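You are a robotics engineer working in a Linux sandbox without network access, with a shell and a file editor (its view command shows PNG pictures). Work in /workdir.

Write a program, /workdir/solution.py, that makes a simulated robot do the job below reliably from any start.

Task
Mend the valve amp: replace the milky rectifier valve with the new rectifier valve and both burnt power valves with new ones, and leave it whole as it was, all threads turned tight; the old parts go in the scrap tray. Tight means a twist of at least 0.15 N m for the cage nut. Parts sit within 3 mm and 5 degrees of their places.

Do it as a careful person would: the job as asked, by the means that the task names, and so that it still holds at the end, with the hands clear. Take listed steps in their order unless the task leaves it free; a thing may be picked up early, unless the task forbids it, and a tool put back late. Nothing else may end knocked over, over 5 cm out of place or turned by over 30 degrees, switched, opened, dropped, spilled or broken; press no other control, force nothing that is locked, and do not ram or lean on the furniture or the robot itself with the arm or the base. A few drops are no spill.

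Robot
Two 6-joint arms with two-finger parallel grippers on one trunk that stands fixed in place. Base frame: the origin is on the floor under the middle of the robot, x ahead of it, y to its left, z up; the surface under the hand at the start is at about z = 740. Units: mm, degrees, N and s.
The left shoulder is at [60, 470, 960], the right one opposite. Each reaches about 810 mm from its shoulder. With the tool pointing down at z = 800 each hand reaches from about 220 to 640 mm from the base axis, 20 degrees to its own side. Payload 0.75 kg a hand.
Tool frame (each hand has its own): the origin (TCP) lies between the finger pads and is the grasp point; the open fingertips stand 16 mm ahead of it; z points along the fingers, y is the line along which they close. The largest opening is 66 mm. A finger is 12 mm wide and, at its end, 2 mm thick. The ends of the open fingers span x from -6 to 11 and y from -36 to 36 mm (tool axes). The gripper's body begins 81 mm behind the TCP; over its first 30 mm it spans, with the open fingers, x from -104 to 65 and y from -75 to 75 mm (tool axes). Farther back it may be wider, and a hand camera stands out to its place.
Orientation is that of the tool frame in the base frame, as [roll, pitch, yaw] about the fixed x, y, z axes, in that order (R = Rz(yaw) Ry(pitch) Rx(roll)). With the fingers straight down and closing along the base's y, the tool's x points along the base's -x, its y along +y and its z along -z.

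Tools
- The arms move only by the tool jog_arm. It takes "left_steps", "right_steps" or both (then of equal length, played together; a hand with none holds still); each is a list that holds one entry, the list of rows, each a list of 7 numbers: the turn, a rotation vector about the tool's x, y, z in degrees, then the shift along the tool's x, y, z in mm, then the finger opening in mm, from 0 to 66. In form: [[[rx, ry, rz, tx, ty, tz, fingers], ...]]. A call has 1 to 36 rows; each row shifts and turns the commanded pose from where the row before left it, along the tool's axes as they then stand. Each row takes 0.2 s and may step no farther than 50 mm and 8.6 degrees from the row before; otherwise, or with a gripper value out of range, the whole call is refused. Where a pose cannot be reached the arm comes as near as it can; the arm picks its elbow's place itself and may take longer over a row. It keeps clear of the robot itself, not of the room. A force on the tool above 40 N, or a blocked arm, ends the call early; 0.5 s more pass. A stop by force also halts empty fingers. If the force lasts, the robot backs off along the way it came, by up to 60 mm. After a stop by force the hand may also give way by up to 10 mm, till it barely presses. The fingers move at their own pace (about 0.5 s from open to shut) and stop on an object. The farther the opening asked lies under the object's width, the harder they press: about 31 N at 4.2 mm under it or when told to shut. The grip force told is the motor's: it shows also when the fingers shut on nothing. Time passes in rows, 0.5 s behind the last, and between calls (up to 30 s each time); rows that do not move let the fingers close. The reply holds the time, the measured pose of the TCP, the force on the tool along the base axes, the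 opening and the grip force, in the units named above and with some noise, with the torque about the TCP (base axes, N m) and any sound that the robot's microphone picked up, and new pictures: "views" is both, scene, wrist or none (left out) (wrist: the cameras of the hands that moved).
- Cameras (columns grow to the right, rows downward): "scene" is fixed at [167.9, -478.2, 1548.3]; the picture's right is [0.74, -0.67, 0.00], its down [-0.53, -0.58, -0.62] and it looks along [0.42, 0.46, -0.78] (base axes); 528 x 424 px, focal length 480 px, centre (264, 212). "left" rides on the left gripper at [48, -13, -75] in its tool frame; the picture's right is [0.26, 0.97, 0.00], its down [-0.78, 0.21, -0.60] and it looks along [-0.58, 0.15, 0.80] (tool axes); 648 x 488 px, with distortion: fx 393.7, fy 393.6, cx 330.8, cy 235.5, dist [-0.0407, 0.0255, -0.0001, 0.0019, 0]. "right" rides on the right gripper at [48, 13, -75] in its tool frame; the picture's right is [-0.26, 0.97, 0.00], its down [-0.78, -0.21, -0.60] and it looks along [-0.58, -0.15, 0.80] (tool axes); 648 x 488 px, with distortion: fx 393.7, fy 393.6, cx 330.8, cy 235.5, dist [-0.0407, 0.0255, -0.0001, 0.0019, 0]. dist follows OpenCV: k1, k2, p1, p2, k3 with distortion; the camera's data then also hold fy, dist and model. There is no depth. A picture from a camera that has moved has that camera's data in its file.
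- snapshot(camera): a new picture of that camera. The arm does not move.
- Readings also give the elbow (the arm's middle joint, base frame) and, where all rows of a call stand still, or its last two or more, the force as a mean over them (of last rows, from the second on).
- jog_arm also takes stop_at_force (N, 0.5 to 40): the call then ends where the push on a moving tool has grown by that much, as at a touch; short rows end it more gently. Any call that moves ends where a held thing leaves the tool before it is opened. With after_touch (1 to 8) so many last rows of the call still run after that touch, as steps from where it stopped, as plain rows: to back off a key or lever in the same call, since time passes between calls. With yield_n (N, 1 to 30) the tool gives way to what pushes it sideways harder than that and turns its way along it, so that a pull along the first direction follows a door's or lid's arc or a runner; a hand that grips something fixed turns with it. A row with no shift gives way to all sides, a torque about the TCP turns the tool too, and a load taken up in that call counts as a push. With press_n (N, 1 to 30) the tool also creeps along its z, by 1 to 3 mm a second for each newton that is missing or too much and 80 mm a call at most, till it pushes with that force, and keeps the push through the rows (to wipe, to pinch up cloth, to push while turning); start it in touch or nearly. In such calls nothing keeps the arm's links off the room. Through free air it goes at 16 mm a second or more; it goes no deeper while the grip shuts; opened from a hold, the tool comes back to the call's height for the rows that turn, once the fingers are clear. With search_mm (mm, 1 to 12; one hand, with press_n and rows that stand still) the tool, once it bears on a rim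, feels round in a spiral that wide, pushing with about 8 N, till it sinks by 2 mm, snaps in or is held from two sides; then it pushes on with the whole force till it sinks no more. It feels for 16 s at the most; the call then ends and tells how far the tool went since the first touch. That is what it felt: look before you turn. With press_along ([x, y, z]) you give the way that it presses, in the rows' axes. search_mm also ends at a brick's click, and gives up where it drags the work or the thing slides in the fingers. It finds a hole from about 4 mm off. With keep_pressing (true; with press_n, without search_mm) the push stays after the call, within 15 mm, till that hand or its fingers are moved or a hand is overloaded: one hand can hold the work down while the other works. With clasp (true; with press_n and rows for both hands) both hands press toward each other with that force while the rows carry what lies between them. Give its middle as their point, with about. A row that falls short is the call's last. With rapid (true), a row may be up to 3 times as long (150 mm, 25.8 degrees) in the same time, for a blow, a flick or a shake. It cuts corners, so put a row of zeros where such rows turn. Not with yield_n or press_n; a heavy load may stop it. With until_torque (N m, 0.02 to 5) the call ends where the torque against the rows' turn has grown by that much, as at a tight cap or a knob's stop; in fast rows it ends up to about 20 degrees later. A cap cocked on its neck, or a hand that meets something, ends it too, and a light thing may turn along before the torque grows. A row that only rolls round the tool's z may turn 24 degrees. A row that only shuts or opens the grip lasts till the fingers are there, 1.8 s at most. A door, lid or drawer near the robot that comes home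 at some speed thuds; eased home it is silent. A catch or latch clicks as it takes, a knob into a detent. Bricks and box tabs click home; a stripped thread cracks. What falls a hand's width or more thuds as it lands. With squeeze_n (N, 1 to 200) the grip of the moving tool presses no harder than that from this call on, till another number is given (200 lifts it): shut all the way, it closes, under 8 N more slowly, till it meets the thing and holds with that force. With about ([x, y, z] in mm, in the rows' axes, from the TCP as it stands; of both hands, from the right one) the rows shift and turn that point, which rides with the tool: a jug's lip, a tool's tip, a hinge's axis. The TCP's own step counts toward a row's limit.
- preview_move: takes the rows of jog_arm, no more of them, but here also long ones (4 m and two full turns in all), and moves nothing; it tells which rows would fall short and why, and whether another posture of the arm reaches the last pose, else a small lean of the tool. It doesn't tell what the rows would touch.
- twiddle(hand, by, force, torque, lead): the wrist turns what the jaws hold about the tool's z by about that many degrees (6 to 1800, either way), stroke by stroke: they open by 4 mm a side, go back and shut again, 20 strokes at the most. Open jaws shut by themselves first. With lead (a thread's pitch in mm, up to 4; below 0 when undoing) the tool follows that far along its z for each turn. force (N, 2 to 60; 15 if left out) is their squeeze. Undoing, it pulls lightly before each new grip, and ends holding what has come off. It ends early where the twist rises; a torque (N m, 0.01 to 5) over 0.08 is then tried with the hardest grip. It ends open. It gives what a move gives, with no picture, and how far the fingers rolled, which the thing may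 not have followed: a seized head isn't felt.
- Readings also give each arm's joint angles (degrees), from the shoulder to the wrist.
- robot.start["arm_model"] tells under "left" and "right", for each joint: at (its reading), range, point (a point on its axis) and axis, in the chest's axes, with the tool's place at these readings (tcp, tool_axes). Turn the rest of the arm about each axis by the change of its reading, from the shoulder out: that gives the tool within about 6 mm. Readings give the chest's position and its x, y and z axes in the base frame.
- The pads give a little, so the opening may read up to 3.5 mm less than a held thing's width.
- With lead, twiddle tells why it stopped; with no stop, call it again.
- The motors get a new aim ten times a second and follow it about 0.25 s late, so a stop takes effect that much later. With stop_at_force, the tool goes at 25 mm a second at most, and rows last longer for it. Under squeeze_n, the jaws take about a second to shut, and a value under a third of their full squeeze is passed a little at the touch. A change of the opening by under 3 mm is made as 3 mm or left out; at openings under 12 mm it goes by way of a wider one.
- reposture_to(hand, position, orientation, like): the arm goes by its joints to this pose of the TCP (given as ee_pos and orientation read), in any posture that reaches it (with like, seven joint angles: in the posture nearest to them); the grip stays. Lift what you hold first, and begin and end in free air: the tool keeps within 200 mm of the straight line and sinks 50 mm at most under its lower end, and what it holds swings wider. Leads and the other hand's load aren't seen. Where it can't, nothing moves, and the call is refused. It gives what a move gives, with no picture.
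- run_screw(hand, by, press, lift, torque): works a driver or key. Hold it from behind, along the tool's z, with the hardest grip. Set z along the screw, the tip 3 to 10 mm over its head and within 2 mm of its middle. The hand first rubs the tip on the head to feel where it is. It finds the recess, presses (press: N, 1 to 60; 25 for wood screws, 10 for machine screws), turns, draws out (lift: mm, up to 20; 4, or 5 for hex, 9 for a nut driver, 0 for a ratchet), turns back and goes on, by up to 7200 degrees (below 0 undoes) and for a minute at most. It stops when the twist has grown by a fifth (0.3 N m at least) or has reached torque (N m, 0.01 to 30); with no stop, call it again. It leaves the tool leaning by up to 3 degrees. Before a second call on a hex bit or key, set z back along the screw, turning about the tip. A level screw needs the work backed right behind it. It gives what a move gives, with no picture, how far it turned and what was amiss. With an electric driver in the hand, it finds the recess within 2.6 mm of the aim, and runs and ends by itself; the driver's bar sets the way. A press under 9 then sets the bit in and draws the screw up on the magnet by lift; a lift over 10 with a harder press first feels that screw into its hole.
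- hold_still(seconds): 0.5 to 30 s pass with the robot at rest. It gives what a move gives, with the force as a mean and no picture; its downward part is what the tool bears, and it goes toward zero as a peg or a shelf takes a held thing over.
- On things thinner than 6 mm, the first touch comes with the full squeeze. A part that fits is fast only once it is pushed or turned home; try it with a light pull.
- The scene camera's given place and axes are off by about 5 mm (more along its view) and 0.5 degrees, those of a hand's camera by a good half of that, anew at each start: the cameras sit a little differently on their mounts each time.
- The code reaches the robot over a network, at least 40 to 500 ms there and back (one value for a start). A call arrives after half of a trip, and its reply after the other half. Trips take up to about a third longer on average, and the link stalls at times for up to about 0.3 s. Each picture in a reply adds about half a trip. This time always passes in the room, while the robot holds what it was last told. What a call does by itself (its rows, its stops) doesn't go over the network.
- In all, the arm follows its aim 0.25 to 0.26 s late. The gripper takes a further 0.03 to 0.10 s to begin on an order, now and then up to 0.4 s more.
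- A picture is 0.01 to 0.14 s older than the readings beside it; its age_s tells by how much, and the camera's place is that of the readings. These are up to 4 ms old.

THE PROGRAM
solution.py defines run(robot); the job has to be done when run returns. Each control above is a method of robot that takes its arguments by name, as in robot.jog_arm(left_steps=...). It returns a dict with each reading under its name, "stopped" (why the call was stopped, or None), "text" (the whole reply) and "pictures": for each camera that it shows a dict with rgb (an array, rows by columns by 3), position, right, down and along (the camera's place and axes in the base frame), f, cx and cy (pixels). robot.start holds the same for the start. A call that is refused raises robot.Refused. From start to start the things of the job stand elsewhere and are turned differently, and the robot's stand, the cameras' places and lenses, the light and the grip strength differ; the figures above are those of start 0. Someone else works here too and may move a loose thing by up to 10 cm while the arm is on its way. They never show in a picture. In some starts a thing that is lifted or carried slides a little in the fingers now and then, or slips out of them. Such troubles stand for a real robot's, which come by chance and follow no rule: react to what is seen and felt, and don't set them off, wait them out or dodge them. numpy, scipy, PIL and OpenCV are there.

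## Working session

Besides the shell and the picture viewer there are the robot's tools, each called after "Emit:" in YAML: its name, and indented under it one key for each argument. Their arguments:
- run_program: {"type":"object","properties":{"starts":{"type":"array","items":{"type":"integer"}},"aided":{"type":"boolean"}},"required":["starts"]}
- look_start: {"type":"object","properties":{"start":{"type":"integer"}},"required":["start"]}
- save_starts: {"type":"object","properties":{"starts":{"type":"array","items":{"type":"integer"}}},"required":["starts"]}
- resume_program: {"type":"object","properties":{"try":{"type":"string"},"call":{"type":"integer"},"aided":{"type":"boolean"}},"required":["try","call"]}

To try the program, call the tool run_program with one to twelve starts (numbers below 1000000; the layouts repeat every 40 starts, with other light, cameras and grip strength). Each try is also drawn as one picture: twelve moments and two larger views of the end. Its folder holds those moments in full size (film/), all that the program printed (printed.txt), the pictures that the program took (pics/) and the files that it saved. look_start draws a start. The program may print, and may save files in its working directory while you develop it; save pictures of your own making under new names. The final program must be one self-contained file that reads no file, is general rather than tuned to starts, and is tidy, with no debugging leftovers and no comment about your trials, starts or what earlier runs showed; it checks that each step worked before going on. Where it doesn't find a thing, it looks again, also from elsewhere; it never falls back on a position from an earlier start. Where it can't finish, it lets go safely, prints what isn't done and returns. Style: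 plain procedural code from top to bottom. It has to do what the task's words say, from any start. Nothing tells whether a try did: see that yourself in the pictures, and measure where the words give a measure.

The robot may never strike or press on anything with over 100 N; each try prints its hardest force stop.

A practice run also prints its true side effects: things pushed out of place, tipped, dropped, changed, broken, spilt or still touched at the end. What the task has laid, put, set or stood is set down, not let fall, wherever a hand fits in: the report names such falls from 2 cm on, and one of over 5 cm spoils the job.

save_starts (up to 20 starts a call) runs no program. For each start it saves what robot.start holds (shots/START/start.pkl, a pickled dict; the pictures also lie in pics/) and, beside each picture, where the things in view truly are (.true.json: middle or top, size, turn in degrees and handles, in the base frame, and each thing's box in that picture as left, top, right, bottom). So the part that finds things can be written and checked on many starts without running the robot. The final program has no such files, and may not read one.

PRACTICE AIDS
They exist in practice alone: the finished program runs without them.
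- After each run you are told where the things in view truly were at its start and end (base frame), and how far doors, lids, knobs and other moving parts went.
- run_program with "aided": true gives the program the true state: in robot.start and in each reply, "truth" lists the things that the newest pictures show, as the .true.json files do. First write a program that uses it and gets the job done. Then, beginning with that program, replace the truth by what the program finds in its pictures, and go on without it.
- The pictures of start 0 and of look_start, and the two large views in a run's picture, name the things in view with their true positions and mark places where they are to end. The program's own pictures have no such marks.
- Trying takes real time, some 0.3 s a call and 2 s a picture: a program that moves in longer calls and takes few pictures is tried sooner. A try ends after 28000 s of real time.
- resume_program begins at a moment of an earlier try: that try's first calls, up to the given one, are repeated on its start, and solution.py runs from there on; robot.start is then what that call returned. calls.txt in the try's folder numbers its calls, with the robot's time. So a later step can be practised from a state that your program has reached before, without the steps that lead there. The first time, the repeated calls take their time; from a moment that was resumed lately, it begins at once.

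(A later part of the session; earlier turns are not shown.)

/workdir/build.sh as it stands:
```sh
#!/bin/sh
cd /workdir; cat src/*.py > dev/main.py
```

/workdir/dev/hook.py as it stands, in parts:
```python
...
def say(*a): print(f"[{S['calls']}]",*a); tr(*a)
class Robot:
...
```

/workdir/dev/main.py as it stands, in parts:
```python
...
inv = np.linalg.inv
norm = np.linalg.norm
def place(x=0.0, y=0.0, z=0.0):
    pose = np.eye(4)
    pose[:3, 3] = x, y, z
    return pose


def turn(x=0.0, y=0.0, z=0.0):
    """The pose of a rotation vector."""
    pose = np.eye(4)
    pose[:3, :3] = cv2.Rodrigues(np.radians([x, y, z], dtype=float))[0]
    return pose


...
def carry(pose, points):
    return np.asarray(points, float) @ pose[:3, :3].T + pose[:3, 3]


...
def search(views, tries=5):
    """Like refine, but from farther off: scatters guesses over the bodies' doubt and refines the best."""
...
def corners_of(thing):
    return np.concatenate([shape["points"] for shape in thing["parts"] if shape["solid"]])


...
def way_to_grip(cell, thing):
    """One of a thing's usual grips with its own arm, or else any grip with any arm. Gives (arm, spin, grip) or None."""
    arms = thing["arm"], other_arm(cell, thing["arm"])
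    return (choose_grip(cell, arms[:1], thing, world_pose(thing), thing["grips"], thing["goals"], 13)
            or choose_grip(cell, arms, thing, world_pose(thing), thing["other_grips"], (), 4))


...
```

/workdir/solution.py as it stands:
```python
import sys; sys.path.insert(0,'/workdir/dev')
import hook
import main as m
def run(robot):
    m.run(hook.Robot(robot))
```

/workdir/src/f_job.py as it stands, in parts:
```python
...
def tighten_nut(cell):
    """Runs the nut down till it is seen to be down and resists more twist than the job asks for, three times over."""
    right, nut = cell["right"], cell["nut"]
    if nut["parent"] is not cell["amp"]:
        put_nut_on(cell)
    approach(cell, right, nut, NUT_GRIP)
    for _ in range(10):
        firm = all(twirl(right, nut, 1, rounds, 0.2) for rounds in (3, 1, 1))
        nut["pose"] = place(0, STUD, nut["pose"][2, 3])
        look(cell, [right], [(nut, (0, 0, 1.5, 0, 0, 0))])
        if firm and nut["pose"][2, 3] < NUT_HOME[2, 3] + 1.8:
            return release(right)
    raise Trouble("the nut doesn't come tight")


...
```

Emit:
run_program:
  starts: [152,71,113,151,147,117]

```text
start 152: the program ran to its end; ended at 1387 s after 459 calls; force stops 0; side effects: none; picture: runs/062_start152/film.png
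truly, at the start (base frame, mm): valve cage middle [501.0, -50.0, 854.0], turned -90.0 degrees; new rectifier valve middle [593.0, -257.0, 789.0], turned -78.0 degrees; new power valve middle [530.0, -270.0, 785.0], turned -78.0 degrees; new power valve middle [468.0, -283.0, 785.0], turned -78.0 degrees; cage nut middle [501.0, -174.0, 806.0], turned -90.0 degrees; milky rectifier valve middle [501.0, 7.0, 841.0], turned -90.0 degrees; burnt power valve middle [501.0, -50.0, 837.0], turned -90.0 degrees; burnt power valve middle [501.0, -107.0, 837.0], turned -90.0 degrees; scrap tray top [537.0, 230.0, 744.0], turned -90.0 degrees; valve holder middle [530.0, -270.0, 748.0], turned -78.0 degrees; tailpiece spacer middle [472.0, -385.0, 746.0], turned -90.0 degrees; valve amplifier middle [540.0, -50.0, 800.0], turned -90.0 degrees; thumb nut middle [527.0, -385.0, 748.0], turned -90.0 degrees; thumbwheel middle [472.0, -440.0, 746.0], turned -90.0 degrees; tone knob middle [582.0, -385.0, 750.0], turned -90.0 degrees; thumbwheel middle [472.0, -495.0, 746.0], turned -90.0 degrees
truly, at the end (base frame, mm): valve cage middle [502.0, -50.0, 854.0], turned -90.0 degrees; new rectifier valve middle [501.0, 7.0, 841.0], turned -90.0 degrees; new power valve middle [502.0, -50.0, 837.0], turned -90.0 degrees; new power valve middle [502.0, -107.0, 837.0], turned -91.0 degrees; cage nut middle [502.0, -174.0, 806.0], turned 32.0 degrees; milky rectifier valve middle [541.0, 258.0, 761.0], turned 77.0 degrees; burnt power valve middle [542.0, 224.0, 759.0], turned 74.0 degrees; burnt power valve middle [541.0, 185.0, 759.0], turned 85.0 degrees; scrap tray top [537.0, 224.0, 744.0], turned -89.0 degrees; tailpiece spacer middle [472.0, -385.0, 746.0], turned -90.0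 degrees; thumbwheel middle [472.0, -440.0, 746.0], turned -90.0 degrees; thumb nut middle [527.0, -385.0, 748.0], turned -90.0 degrees; valve holder middle [542.0, -266.0, 748.0], turned -77.0 degrees; power plug middle [310.0, 515.0, 746.0], turned 80.0 degrees; scrap tray middle [537.0, 224.0, 755.0], turned -89.0 degrees; thumb nut middle [527.0, -440.0, 748.0], turned -90.0 degrees
[203] look failed in scrap_valve
[458] The amp is mended.

start 71: the program ran to its end; ended at 1156 s after 438 calls; force stops 0; side effects: none; picture: runs/062_start71/film.png
truly, at the start (base frame, mm): valve cage middle [501.0, -50.0, 854.0], turned -90.0 degrees; new rectifier valve middle [533.0, -313.0, 789.0], turned -87.0 degrees; new power valve middle [469.0, -316.0, 785.0], turned -87.0 degrees; new power valve middle [405.0, -319.0, 785.0], turned -87.0 degrees; cage nut middle [501.0, -174.0, 806.0], turned -90.0 degrees; milky rectifier valve middle [501.0, 7.0, 841.0], turned -90.0 degrees; burnt power valve middle [501.0, -50.0, 837.0], turned -90.0 degrees; burnt power valve middle [501.0, -107.0, 837.0], turned -90.0 degrees; scrap tray top [537.0, 230.0, 744.0], turned -90.0 degrees; valve holder middle [469.0, -316.0, 748.0], turned -87.0 degrees; valve amplifier middle [540.0, -50.0, 800.0], turned -90.0 degrees; tailpiece spacer middle [472.0, -385.0, 746.0], turned -90.0 degrees; scrap tray middle [537.0, 230.0, 755.0], turned -90.0 degrees; thumb nut middle [527.0, -385.0, 748.0], turned -90.0 degrees
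truly, at the end (base frame, mm): valve cage middle [500.0, -49.0, 854.0], turned -91.0 degrees; new rectifier valve middle [500.0, 8.0, 841.0], turned -91.0 degrees; new power valve middle [500.0, -49.0, 837.0], turned -91.0 degrees; new power valve middle [499.0, -106.0, 837.0], turned -91.0 degrees; cage nut middle [499.0, -173.0, 806.0], turned 170.0 degrees; milky rectifier valve middle [544.0, 271.0, 761.0], turned 85.0 degrees; burnt power valve middle [542.0, 235.0, 759.0], turned 80.0 degrees; burnt power valve middle [544.0, 191.0, 759.0], turned 87.0 degrees; scrap tray top [536.0, 229.0, 744.0], turned -90.0 degrees; valve holder middle [479.0, -313.0, 748.0], turned -87.0 degrees; tailpiece spacer middle [472.0, -385.0, 746.0], turned -90.0 degrees; scrap tray middle [536.0, 229.0, 755.0], turned -90.0 degrees; thumbwheel middle [472.0, -440.0, 746.0], turned -90.0 degrees; thumb nut middle [527.0, -385.0, 748.0], turned -90.0 degrees; power lead middle [409.0, 535.0, 743.0]; thumbwheel middle [472.0, -495.0, 746.0], turned -90.0 degrees
[437] The amp is mended.

start 113: the program ran to its end; ended at 1302 s after 539 calls; force stops 0; side effects: none; picture: runs/062_start113/film.png
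truly, at the start (base frame, mm): valve cage middle [501.0, -50.0, 854.0], turned -90.0 degrees; new rectifier valve middle [510.0, -294.0, 789.0], turned -86.0 degrees; new power valve middle [446.0, -299.0, 785.0], turned -86.0 degrees; new power valve middle [382.0, -304.0, 785.0], turned -86.0 degrees; cage nut middle [501.0, -174.0, 806.0], turned -90.0 degrees; milky rectifier valve middle [501.0, 7.0, 841.0], turned -90.0 degrees; burnt power valve middle [501.0, -50.0, 837.0], turned -90.0 degrees; burnt power valve middle [501.0, -107.0, 837.0], turned -90.0 degrees; scrap tray top [537.0, 230.0, 744.0], turned -90.0 degrees; valve holder middle [446.0, -299.0, 748.0], turned -86.0 degrees; valve amplifier middle [540.0, -50.0, 800.0], turned -90.0 degrees; tailpiece spacer middle [472.0, -385.0, 746.0], turned -90.0 degrees; scrap tray middle [537.0, 230.0, 755.0], turned -90.0 degrees; thumb nut middle [527.0, -385.0, 748.0], turned -90.0 degrees
truly, at the end (base frame, mm): valve cage middle [502.0, -50.0, 854.0], turned -90.0 degrees; new rectifier valve middle [502.0, 7.0, 841.0], turned -90.0 degrees; new power valve middle [502.0, -50.0, 837.0], turned -90.0 degrees; new power valve middle [502.0, -107.0, 837.0], turned -90.0 degrees; cage nut middle [502.0, -174.0, 806.0], turned 170.0 degrees; milky rectifier valve middle [540.0, 268.0, 761.0], turned 85.0 degrees; burnt power valve middle [541.0, 228.0, 759.0], turned 79.0 degrees; burnt power valve middle [541.0, 188.0, 759.0], turned 87.0 degrees; scrap tray top [536.0, 228.0, 744.0], turned -89.0 degrees; valve holder middle [458.0, -295.0, 748.0], turned -85.0 degrees; tailpiece spacer middle [472.0, -385.0, 746.0], turned -90.0 degrees; thumbwheel middle [472.0, -440.0, 746.0], turned -90.0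 degrees; power plug middle [310.0, 515.0, 746.0], turned 80.0 degrees; thumb nut middle [527.0, -385.0, 748.0], turned -90.0 degrees; scrap tray middle [536.0, 228.0, 755.0], turned -89.0 degrees; thumbwheel middle [472.0, -495.0, 746.0], turned -90.0 degrees
[507] Trouble: the nut doesn't come tight.
[538] The amp is mended.

start 151: the program ran to its end; ended at 1140 s after 442 calls; force stops 0; side effects: none; picture: runs/062_start151/film.png
truly, at the start (base frame, mm): valve cage middle [501.0, -50.0, 854.0], turned -90.0 degrees; new rectifier valve middle [533.0, -313.0, 789.0], turned -87.0 degrees; new power valve middle [469.0, -316.0, 785.0], turned -87.0 degrees; new power valve middle [405.0, -319.0, 785.0], turned -87.0 degrees; cage nut middle [501.0, -174.0, 806.0], turned -90.0 degrees; milky rectifier valve middle [501.0, 7.0, 841.0], turned -90.0 degrees; burnt power valve middle [501.0, -50.0, 837.0], turned -90.0 degrees; burnt power valve middle [501.0, -107.0, 837.0], turned -90.0 degrees; scrap tray top [537.0, 230.0, 744.0], turned -90.0 degrees; valve holder middle [469.0, -316.0, 748.0], turned -87.0 degrees; valve amplifier middle [540.0, -50.0, 800.0], turned -90.0 degrees; scrap tray middle [537.0, 230.0, 755.0], turned -90.0 degrees; tailpiece spacer middle [472.0, -385.0, 746.0], turned -90.0 degrees
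truly, at the end (base frame, mm): valve cage middle [501.0, -50.0, 854.0], turned -90.0 degrees; new rectifier valve middle [501.0, 8.0, 841.0], turned -90.0 degrees; new power valve middle [501.0, -49.0, 837.0], turned -91.0 degrees; new power valve middle [500.0, -106.0, 837.0], turned -90.0 degrees; cage nut middle [500.0, -173.0, 806.0], turned 77.0 degrees; milky rectifier valve middle [542.0, 267.0, 761.0], turned 78.0 degrees; burnt power valve middle [543.0, 227.0, 759.0], turned 82.0 degrees; burnt power valve middle [543.0, 187.0, 759.0], turned 87.0 degrees; scrap tray top [537.0, 229.0, 744.0], turned -90.0 degrees; valve holder middle [479.0, -312.0, 748.0], turned -87.0 degrees; tailpiece spacer middle [472.0, -385.0, 746.0], turned -90.0 degrees; scrap tray middle [537.0, 229.0, 755.0], turned -90.0 degrees; thumbwheel middle [472.0, -440.0, 746.0], turned -90.0 degrees; power plug middle [310.0, 515.0, 746.0], turned 80.0 degrees; thumb nut middle [527.0, -385.0, 748.0], turned -90.0 degrees; power lead middle [409.0, 535.0, 743.0]
[441] The amp is mended.

start 147: the program ran to its end; ended at 1280 s after 451 calls; force stops 0; side effects: none; picture: runs/062_start147/film.png
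truly, at the start (base frame, mm): valve cage middle [501.0, -50.0, 854.0], turned -90.0 degrees; new rectifier valve middle [494.0, -262.0, 789.0], turned -71.0 degrees; new power valve middle [434.0, -283.0, 785.0], turned -71.0 degrees; new power valve middle [373.0, -303.0, 785.0], turned -71.0 degrees; cage nut middle [501.0, -174.0, 806.0], turned -90.0 degrees; milky rectifier valve middle [501.0, 7.0, 841.0], turned -90.0 degrees; burnt power valve middle [501.0, -50.0, 837.0], turned -90.0 degrees; burnt power valve middle [501.0, -107.0, 837.0], turned -90.0 degrees; scrap tray top [537.0, 230.0, 744.0], turned -90.0 degrees; valve holder middle [434.0, -283.0, 748.0], turned -71.0 degrees; tailpiece spacer middle [472.0, -385.0, 746.0], turned -90.0 degrees; valve amplifier middle [540.0, -50.0, 800.0], turned -90.0 degrees; thumb nut middle [527.0, -385.0, 748.0], turned -90.0 degrees; thumbwheel middle [472.0, -440.0, 746.0], turned -90.0 degrees; tone knob middle [582.0, -385.0, 750.0], turned -90.0 degrees; thumb nut middle [527.0, -440.0, 748.0], turned -90.0 degrees
truly, at the end (base frame, mm): valve cage middle [501.0, -49.0, 854.0], turned -91.0 degrees; new rectifier valve middle [501.0, 8.0, 841.0], turned -92.0 degrees; new power valve middle [500.0, -49.0, 837.0], turned -91.0 degrees; new power valve middle [500.0, -106.0, 837.0], turned -91.0 degrees; cage nut middle [499.0, -173.0, 806.0], turned -72.0 degrees; milky rectifier valve middle [544.0, 271.0, 761.0], turned 86.0 degrees; burnt power valve middle [544.0, 233.0, 759.0], turned 81.0 degrees; burnt power valve middle [544.0, 192.0, 759.0], turned 87.0 degrees; scrap tray top [537.0, 230.0, 744.0], turned -90.0 degrees; valve holder middle [444.0, -278.0, 748.0], turned -70.0 degrees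; tailpiece spacer middle [472.0, -385.0, 746.0], turned -90.0 degrees; scrap tray middle [537.0, 230.0, 755.0], turned -90.0 degrees; thumbwheel middle [472.0, -440.0, 746.0], turned -90.0 degrees; thumb nut middle [527.0, -385.0, 748.0], turned -90.0 degrees; thumbwheel middle [472.0, -495.0, 746.0], turned -90.0 degrees; thumb nut middle [527.0, -440.0, 748.0], turned -90.0 degrees
[450] The amp is mended.

start 117: the program ran to its end; ended at 1115 s after 443 calls; force stops 0; side effects: none; picture: runs/062_start117/film.png
truly, at the start (base frame, mm): valve cage middle [501.0, -50.0, 854.0], turned -90.0 degrees; new rectifier valve middle [586.0, -254.0, 789.0], turned -78.0 degrees; new power valve middle [523.0, -267.0, 785.0], turned -78.0 degrees; new power valve middle [460.0, -280.0, 785.0], turned -78.0 degrees; cage nut middle [501.0, -174.0, 806.0], turned -90.0 degrees; milky rectifier valve middle [501.0, 7.0, 841.0], turned -90.0 degrees; burnt power valve middle [501.0, -50.0, 837.0], turned -90.0 degrees; burnt power valve middle [501.0, -107.0, 837.0], turned -90.0 degrees; scrap tray top [537.0, 230.0, 744.0], turned -90.0 degrees; valve amplifier middle [540.0, -50.0, 800.0], turned -90.0 degrees; valve holder middle [523.0, -267.0, 748.0], turned -78.0 degrees; tailpiece spacer middle [472.0, -385.0, 746.0], turned -90.0 degrees; scrap tray middle [537.0, 230.0, 755.0], turned -90.0 degrees
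truly, at the end (base frame, mm): valve cage middle [502.0, -50.0, 854.0], turned -90.0 degrees; new rectifier valve middle [501.0, 7.0, 841.0], turned -90.0 degrees; new power valve middle [501.0, -50.0, 837.0], turned -90.0 degrees; new power valve middle [501.0, -107.0, 837.0], turned -90.0 degrees; cage nut middle [501.0, -174.0, 806.0], turned 168.0 degrees; milky rectifier valve middle [540.0, 269.0, 761.0], turned 86.0 degrees; burnt power valve middle [541.0, 231.0, 759.0], turned 79.0 degrees; burnt power valve middle [542.0, 190.0, 759.0], turned 87.0 degrees; scrap tray top [537.0, 229.0, 744.0], turned -90.0 degrees; tailpiece spacer middle [472.0, -385.0, 746.0], turned -90.0 degrees; thumbwheel middle [472.0, -440.0, 746.0], turned -90.0 degrees; power plug middle [310.0, 515.0, 746.0], turned 80.0 degrees; valve holder middle [531.0, -263.0, 748.0], turned -78.0 degrees; scrap tray middle [537.0, 229.0, 755.0], turned -90.0 degrees; thumb nut middle [527.0, -385.0, 748.0], turned -90.0 degrees; thumbwheel middle [472.0, -495.0, 746.0], turned -90.0 degrees
[442] The amp is mended.
```

```bash
cd /workdir; awk -F'[][ ]' '$2>=388' runs/062_start113/trace.txt | grep -v "^\[[0-9]* [0-9]*s\] move<twirl" | cut -c1-190 | grep -E "TWIRL|LOOK|HOME|Trouble|mate|push|release|APPROACH" | head -90; grep -E "^\[(20[2-9]|21[0-2]) " runs/062_start152/trace.txt | cut -c1-200
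```

```text
[389 956s] TWIRL (1, 3, 0.2) False z 5.1
[390 956s] LOOK tighten_nut ok amp 0.52/96 r[ 0.3 -0.1 -0.6 -0.  -0.1  0.1] nut 0.92/175 d[0.  0.  0.5 0.  0.  0. ] 1.2s
[398 992s] TWIRL (1, 3, 0.2) False z 4.4
[399 992s] LOOK tighten_nut ok amp 0.57/96 r[-0.   0.2 -0.4  0.1 -0.1  0.1] nut 0.89/174 d[0.  0.  0.4 0.  0.  0. ] 1.2s
[407 1027s] TWIRL (1, 3, 0.2) False z 3.7
[408 1027s] LOOK tighten_nut ok amp 0.61/97 r[ 0.2  0.1 -0.3  0.  -0.  -0. ] nut 0.87/177 d[0.  0.  0.2 0.  0.  0. ] 1.1s
[416 1062s] TWIRL (1, 3, 0.2) False z 2.8
[417 1062s] LOOK tighten_nut ok amp 0.58/99 r[ 0.4  0.3 -0.1  0.  -0.1  0. ] nut 0.88/176 d[0.  0.  0.2 0.  0.  0. ] 1.3s
[425 1097s] TWIRL (1, 3, 0.2) False z 1.8
[426 1097s] LOOK tighten_nut ok amp 0.58/97 r[ 0.1  0.2 -0.5  0.  -0.1  0.1] nut 0.82/173 d[0.  0.  0.4 0.  0.  0. ] 1.3s
[432 1115s] TWIRL (1, 3, 0.2) True z 2.2
[437 1124s] TWIRL (1, 1, 0.2) True z 2.2
[441 1132s] TWIRL (1, 1, 0.2) True z 2.2
[442 1132s] LOOK tighten_nut ok amp 0.45/104 r[ 0.6  0.2 -0.8 -0.3 -0.2  0.1] nut 0.82/175 d[ 0.   0.  -0.1  0.   0.   0. ] 1.3s
[447 1141s] TWIRL (1, 3, 0.2) True z 2.1
[453 1152s] TWIRL (1, 1, 0.2) True z 2.1
[458 1161s] TWIRL (1, 1, 0.2) True z 2.1
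[459 1161s] LOOK tighten_nut ok amp 0.53/123 r[ 0.4 -0.2 -0.1 -0.1 -0.   0. ] nut 0.85/173 d[ 0.   0.  -0.1  0.   0.   0. ] 1.3s
[463 1169s] TWIRL (1, 3, 0.2) True z 2.0
[469 1179s] TWIRL (1, 1, 0.2) True z 2.0
[475 1190s] TWIRL (1, 1, 0.2) True z 2.0
[476 1190s] LOOK tighten_nut ok amp 0.46/105 r[ 0.4 -0.1 -0.  -0.1 -0.2  0.1] nut 0.87/175 d[0. 0. 0. 0. 0. 0.] 1.3s
[481 1200s] TWIRL (1, 3, 0.2) True z 2.0
[487 1210s] TWIRL (1, 1, 0.2) True z 2.0
[491 1218s] TWIRL (1, 1, 0.2) True z 2.0
[492 1218s] LOOK tighten_nut ok amp 0.32/80 r[ 0.2 -0.5 -0.3 -0.1 -0.2  0. ] nut 0.89/179 d[0.  0.  0.3 0.  0.  0. ] 1.2s
[496 1225s] TWIRL (1, 3, 0.2) True z 2.4
[501 1234s] TWIRL (1, 1, 0.2) True z 2.4
[506 1243s] TWIRL (1, 1, 0.2) True z 2.4
[507 1243s] LOOK tighten_nut ok amp 0.39/98 r[ 0.6 -0.  -0.3 -0.2 -0.1  0.1] nut 0.81/180 d[ 0.   0.  -0.2  0.   0.   0. ] 1.2s
[507 1243s] Trouble: the nut doesn't come tight.
[512 1251s] move<release r 11  [ 501.  -198.9  880.6] F [0.4 0.3 0.4] Tz 0.0 gap 49.1  
[513 1252s] set_grip<release r 4  [ 501.2 -198.8  880.6] F [2.4 1.5 0.2] Tz 0.02 gap 66.0  
[513 1252s] APPROACH right nut grip 90/15 [ 498.4 -175.7  808.2] -1/0
[515 1255s] LOOK sight ok amp 0.85/267 r[-0.3  0.1  2.1 -0.2 -0.2  0. ] nut 0.89/103 d[-0.2 -0.4 -0.3  0.  -0.   0. ] 1.4s
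[517 1258s] LOOK sight ok amp 0.69/231 r[ 0.5 -0.1 -0.  -0.  -0.1 -0.1] nut 0.85/124 d[ 0.  -0.4 -0.3  0.   0.  -0. ] 1.4s
[523 1270s] TWIRL (1, 3, 0.2) True z 1.5
[528 1279s] TWIRL (1, 1, 0.2) True z 1.5
[534 1290s] TWIRL (1, 1, 0.2) True z 1.5
[535 1290s] LOOK tighten_nut ok amp 0.65/121 r[ 0.7 -0.1 -0.4  0.1 -0.2 -0.1] nut 0.89/151 d[ 0.  0. -1.  0.  0.  0.] 1.2s
[537 1295s] move<release r 11  [ 501.5 -197.4  883.3] F [0.6 0.3 0.4] Tz -0.02 gap 49.5  
[538 1297s] set_grip<release r 4  [ 501.6 -197.4  883.5] F [ 0.2  0.4 -0.3] Tz -0.03 gap 66.0  
[202 651s] move<scrap_valve l 8  [522.2 191.5 871.9] F [ 0.2 -0.7 -1.1] Tz -0.06 gap 65.9  
[203 651s] LOOK scrap_valve FAILED amp 0.77/134 l[-1.1  2.3 -0.7  0.   0.  -0. ] old2 0.54/67 d[ 0.  0.  0. -0.  0.  0.] tray 1.00/165 d[-0.  0.  0.  0.  0.  0.] 2.7s
[204 662s] travel<peer l 36  [ 441.6  220.7 1021.5] F [ 1.  -1.2 -1.1] Tz 0.01 gap 65.9  
[205 664s] travel<peer l 1  [ 441.5  220.6 1021.6] F [ 1.2 -0.5 -0.2] Tz -0.02 gap 65.9  
[206 664s] LOOK survey_view ok amp 0.90/161 l[ 0.   0.2 -0.1 -0.3 -0.2 -0.1] 1.0s
[206 664s] HUNT old valve [541.3 185.2 760.8] -16/92 0.50/40 1 views 2s
[207 671s] travel<peer l 14  [491.9 224.  877.3] F [ 3.3 -2.5  1.5] Tz -0.02 gap 65.9  
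[208 671s] LOOK survey_view ok amp 0.76/120 l[-0.9  0.2  0.   0.   0.2 -0.1] 1.0s
[208 671s] HUNT old valve [535.5 182.7 757.7] -2/93 0.91/110 2 views 4s
[209 671s] LOOK confirm ok amp 0.81/118 l[ 0.5 -0.1  0.1  0.   0.1 -0. ] old2 0.91/67 d[-0.5 -0.8 -0.5  0.4 -0.5  0.6] 2.4s
[209 671s] SETTLE old2 [536.  181.5 756.8] -1/93 -> [536.  181.5 759.4] -1/93 
[209 671s] checkpoint s6
[209 671s] APPROACH right new0 grip 66/30 [ 583.  -260.1  795.2] 11/0
[210 682s] travel<park l 21  [ 318.2  299.4 1023.1] F [-0.2  0.1 -0.5] Tz -0.01 gap 65.9  
[211 688s] travel<approach r 23  [ 585.2 -293.9  872.4] F [-1.6 -0.5 -0.1] Tz 0.05 gap 65.9  
[212 688s] LOOK sight ok amp 0.78/184 r[-0.6 -2.  -0.   0.3 -0.2 -0.1] holder 0.96/30 d[ 1.7 -0.2  0.   0.   0.   0.1] new0 0.65/131 d[-0.2 -0.1 -0.1 -0.  -0.  -0. ] 1.3s
```

```bash
cd /workdir && cat > /tmp/g.py <<'EOF'
import glob,re,numpy as np
for f in sorted(glob.glob('/workdir/runs/0[456]*/trace.txt')):
    if int(f.split('/')[3][:3])<42: continue
    seq=[];cur=''
    for l in open(f):
        if ' TWIRL (1' in l: cur+='T' if 'True' in l else 'f'; z=float(l.split()[-1])
        elif 'LOOK tighten_nut' in l:
            d=re.findall(r' d\[([^\]]*)\]',l)[0].split()
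            seq.append(f"{cur}{z+float(d[2]):.1f}"); cur=''
    if seq: print(f.split('/')[3],' '.join(seq[-4:]) if 'T' not in ''.join(seq[:-4]) else ' '.join(seq),end=' | ')
EOF
python3 /tmp/g.py
```

```text
042_start10 f2.3 f1.4 f0.5 TTT0.1 | 042_start12 f2.4 f1.2 f0.1 TTT0.8 | 043_start68 f4.4 f2.6 f1.3 TTT0.5 | 043_start69 f2.4 f1.3 f0.1 TTT0.6 | 043_start70 f3.0 f1.7 f0.5 TTT-0.3 | 043_start71 f2.4 f1.3 f0.2 TTT0.1 | 043_start72 f2.6 f1.3 f0.2 TTT0.1 | 043_start74 f3.7 f2.7 f1.9 TTT1.3 | 043_start75 f2.6 f1.5 f0.2 TTT0.8 | 043_start76 f2.1 f1.0 f0.1 TTT-0.3 | 043_start78 f2.9 f1.5 f0.3 TTT-0.1 | 043_start79 f3.0 f1.8 f0.8 TTT0.5 | 045_start110 f4.2 f3.6 f2.1 TTT1.5 | 045_start111 f3.1 f1.5 f0.1 TTT-0.4 | 045_start112 f2.5 f1.2 f0.1 TTT-0.2 | 045_start113 f4.0 f3.0 f1.6 TTT1.6 | 045_start114 f3.0 f2.1 TTT1.9 TTT1.8 | 045_start115 f3.4 f2.4 f1.3 TTT1.7 | 045_start116 f2.1 f1.2 f0.1 TTT0.0 | 045_start117 f2.5 f1.3 f0.1 TTT-0.2 | 045_start118 f3.0 f1.4 f0.1 TTT-0.2 | 045_start119 f2.2 f1.1 f0.0 TTT-0.6 | 053_start130 f2.5 f1.3 f0.1 TTT-0.2 | 053_start131 f4.1 f3.3 f1.6 TTT1.0 | 053_start132 f2.6 f1.5 f0.5 TTT-0.2 | 053_start133 f2.6 f1.6 f0.5 TTT0.2 | 053_start134 f2.8 f1.7 f0.7 TTT0.2 | 053_start135 f1.5 f0.5 f-0.4 TTT-0.7 | 053_start136 f2.4 f1.5 f0.4 TTT-0.1 | 053_start137 f2.3 f1.1 f0.0 TTT-0.2 | 053_start138 f3.9 f3.0 f1.7 TTT0.6 | 053_start139 f1.9 f0.8 f-0.3 TTT-0.6 | 062_start113 f5.6 f4.8 f3.9 f3.0 f2.2 TTT2.1 TTT2.0 TTT2.0 TTT2.3 TTT2.2 TTT0.5 | 062_start117 f2.6 f1.5 f0.3 TTT-0.2 | 062_start147 f2.9 f1.8 f0.3 TTT0.1 | 062_start151 f2.6 f1.4 f0.3 TTT-0.1 | 062_start152 f3.7 f2.7 f1.5 TTT1.0 | 062_start71 f2.2 f1.1 f-0.1 TTT-0.4 | 
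```

```bash
cd /workdir && sed -i 's/if firm and nut\["pose"\]\[2, 3\] < NUT_HOME\[2, 3\] + 1.8:/if firm and nut["pose"][2, 3] < NUT_HOME[2, 3] + THREAD \/ 2:/' src/f_job.py && grep -n "THREAD / 2" src/f_job.py && ./build.sh && cat > /tmp/g.py <<'EOF'
import glob,re,numpy as np,collections
np.set_printoptions(precision=2,suppress=True,linewidth=200)
H=collections.defaultdict(list); L=collections.defaultdict(list); T=collections.Counter(); F=collections.defaultdict(list); n=0
for f in sorted(glob.glob('/workdir/runs/0[456]*/trace.txt')):
    if int(f.split('/')[3][:3]) not in (43,45,53,62): continue
    n+=1
    for l in open(f):
        if ' HOME ' in l:
            H[l.split()[3][:3]].append(np.array(re.findall(r'\[([^\]]*)\]',l)[1].split(),float))
        elif ' LOOK ' in l:
            w=l.split(); 
            for name,mt,seen in re.findall(r' (nut|cage|old\d|new\d|tray|holder) ([\d.]+)/(\d+)',l):
                L[w[3],name[:3]].append(float(mt)*int(seen)/(int(seen)+6))
            if w[4]=='FAILED': T['look '+w[3]]+=1
        elif 'Trouble' in l: T[l.split('Trouble:')[1].strip()[:60]]+=1
        else:
            g=re.search(r'\] (\S+) [lr] \d+ .*F \[([^\]]*)\]',l)
            if g: F[g[1]].append(np.linalg.norm(np.array(g[2].split(),float)))
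print(n,T)
for k,v in H.items(): v=np.array(v); print(k,len(v),'min',v.min(0),'max',v.max(0))
for k,v in sorted(L.items()): print(k,len(v),np.sort(v)[:4],np.median(v).round(2))
print({k:round(max(v)) for k,v in F.items() if max(v)>12})
EOF
python3 /tmp/g.py
```

```text
427:        if firm and nut["pose"][2, 3] < NUT_HOME[2, 3] + THREAD / 2:
36 Counter({"the cage isn't down in its place.": 3, 'the right arm was stopped: stopped in row 7 (right hand): th': 2, 'look scrap_valve': 2, 'the right arm was stopped: stopped in row 22 (right hand): t': 1, "the cage didn't go on.": 1, 'the right arm was stopped: stopped in row 5 (right hand): th': 1, 'look sight': 1, "the nut isn't where it was.": 1, 'the right arm was stopped: stopped in row 28 (right hand): t': 1, 'look survey_view': 1, 'look confirm': 1, "the nut doesn't come tight.": 1})
new 108 min [-0.4 -0.4 -0.3 -0.7 -0.6  0. ] max [0.2 0.1 0.4 0.1 0.2 0. ]
cag 36 min [-0.6 -0.7 -1.4 -0.6 -0.6 -0.4] max [1.5 0.9 0.6 0.2 0.  0.1]
nut 36 min [-0.7 -0.3 -1.4 -0.1 -0.1  0. ] max [0.5 0.4 0.3 0.3 0.1 0. ]
('check_home', 'cag') 39 [0.7  0.73 0.73 0.73] 0.78
('check_home', 'new') 108 [0.63 0.63 0.63 0.64] 0.74
('check_home', 'nut') 36 [0.73 0.75 0.77 0.77] 0.85
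('confirm', 'cag') 6 [0.82 0.85 0.87 0.9 ] 0.88
('confirm', 'hol') 36 [0.46 0.48 0.53 0.53] 0.65
('confirm', 'nut') 4 [0.46 0.77 0.86 0.91] 0.81
('confirm', 'old') 2 [0.83 0.84] 0.83
('confirm', 'tra') 36 [0.52 0.53 0.53 0.56] 0.69
('mate', 'cag') 107 [0.63 0.64 0.66 0.66] 0.77
('mate', 'new') 234 [0.58 0.58 0.58 0.58] 0.7
('mate', 'nut') 81 [0.78 0.81 0.82 0.83] 0.89
('put_cage_on', 'cag') 80 [0.6  0.6  0.6  0.61] 0.72
('put_down', 'cag') 74 [0.53 0.57 0.62 0.63] 0.7
('put_down', 'nut') 79 [0.61 0.75 0.75 0.81] 0.88
('scrap_valve', 'old') 216 [0.38 0.45 0.48 0.49] 0.83
('scrap_valve', 'tra') 216 [0.88 0.88 0.89 0.9 ] 0.95
('sight', 'cag') 192 [0.51 0.59 0.61 0.61] 0.8
('sight', 'hol') 216 [0.52 0.53 0.54 0.56] 0.77
('sight', 'new') 216 [0.57 0.59 0.6  0.6 ] 0.7
('sight', 'nut') 289 [0.04 0.74 0.75 0.75] 0.86
('sight', 'old') 216 [0.51 0.53 0.53 0.54] 0.73
('tighten_nut', 'nut') 222 [0.67 0.68 0.69 0.71] 0.85
{'travel<find_amp': 15, 'lower<put_down': 13, 'push<mate': 15, 'push<fit_valve': 29, 'lower<put_cage_on': 13, 'push<put_nut_on': 13}
```

```bash
cd /workdir && cat > dev/sol_belief.py <<'EOF'
import sys; sys.path.insert(0,'/workdir/dev')
import hook, numpy as np
import main as m
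def run(robot):
    rng=np.random.default_rng(int(robot.start['pictures']['left']['rgb'].sum())%100000)
    plan={(m.scrap_valve,int(rng.integers(3))):'tray',(m.fit_valve,int(rng.integers(3))):'holder',(m.put_cage_on,):'cage',(m.put_nut_on,):'nut'}
    _att=m.attempt
    def attempt(robot,cell,step,*a):
        name=plan.pop((step,*a),None) if step is not m.withdraw else None
        if name:
            t=cell[name]; old=t['pose']
            for _ in range(200):
                r,an,yaw=rng.uniform(20,90),rng.uniform(0,6.3),rng.uniform(-15,15)
                t['pose']=m.place(r*np.cos(an),r*np.sin(an))@old@m.turn(z=yaw)
                p=m.carry(t['pose'],m.corners_of(t)); q=m.carry(m.inv(cell['amp']['pose']),p)
                if name=='tray' and q[:,1].min()<165: continue
                if name=='holder' and q[:,1].max()>-165: continue
                if name in('cage','nut') and q[:,0].max()>-85: continue
                if name=='tray' and t['pose'][0,3]>570: continue
                if name=='tray' or m.way_to_grip(cell,t if name!='holder' else cell['new'][a[0]]): break
            hook.say('BELIEF',name,(t['pose']-old)[:2,3],round(yaw))
        return _att(robot,cell,step,*a)
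    m.attempt=attempt
    m.run(hook.Robot(robot))
EOF
cp dev/sol_belief.py solution.py
```

```text
(no output)
```

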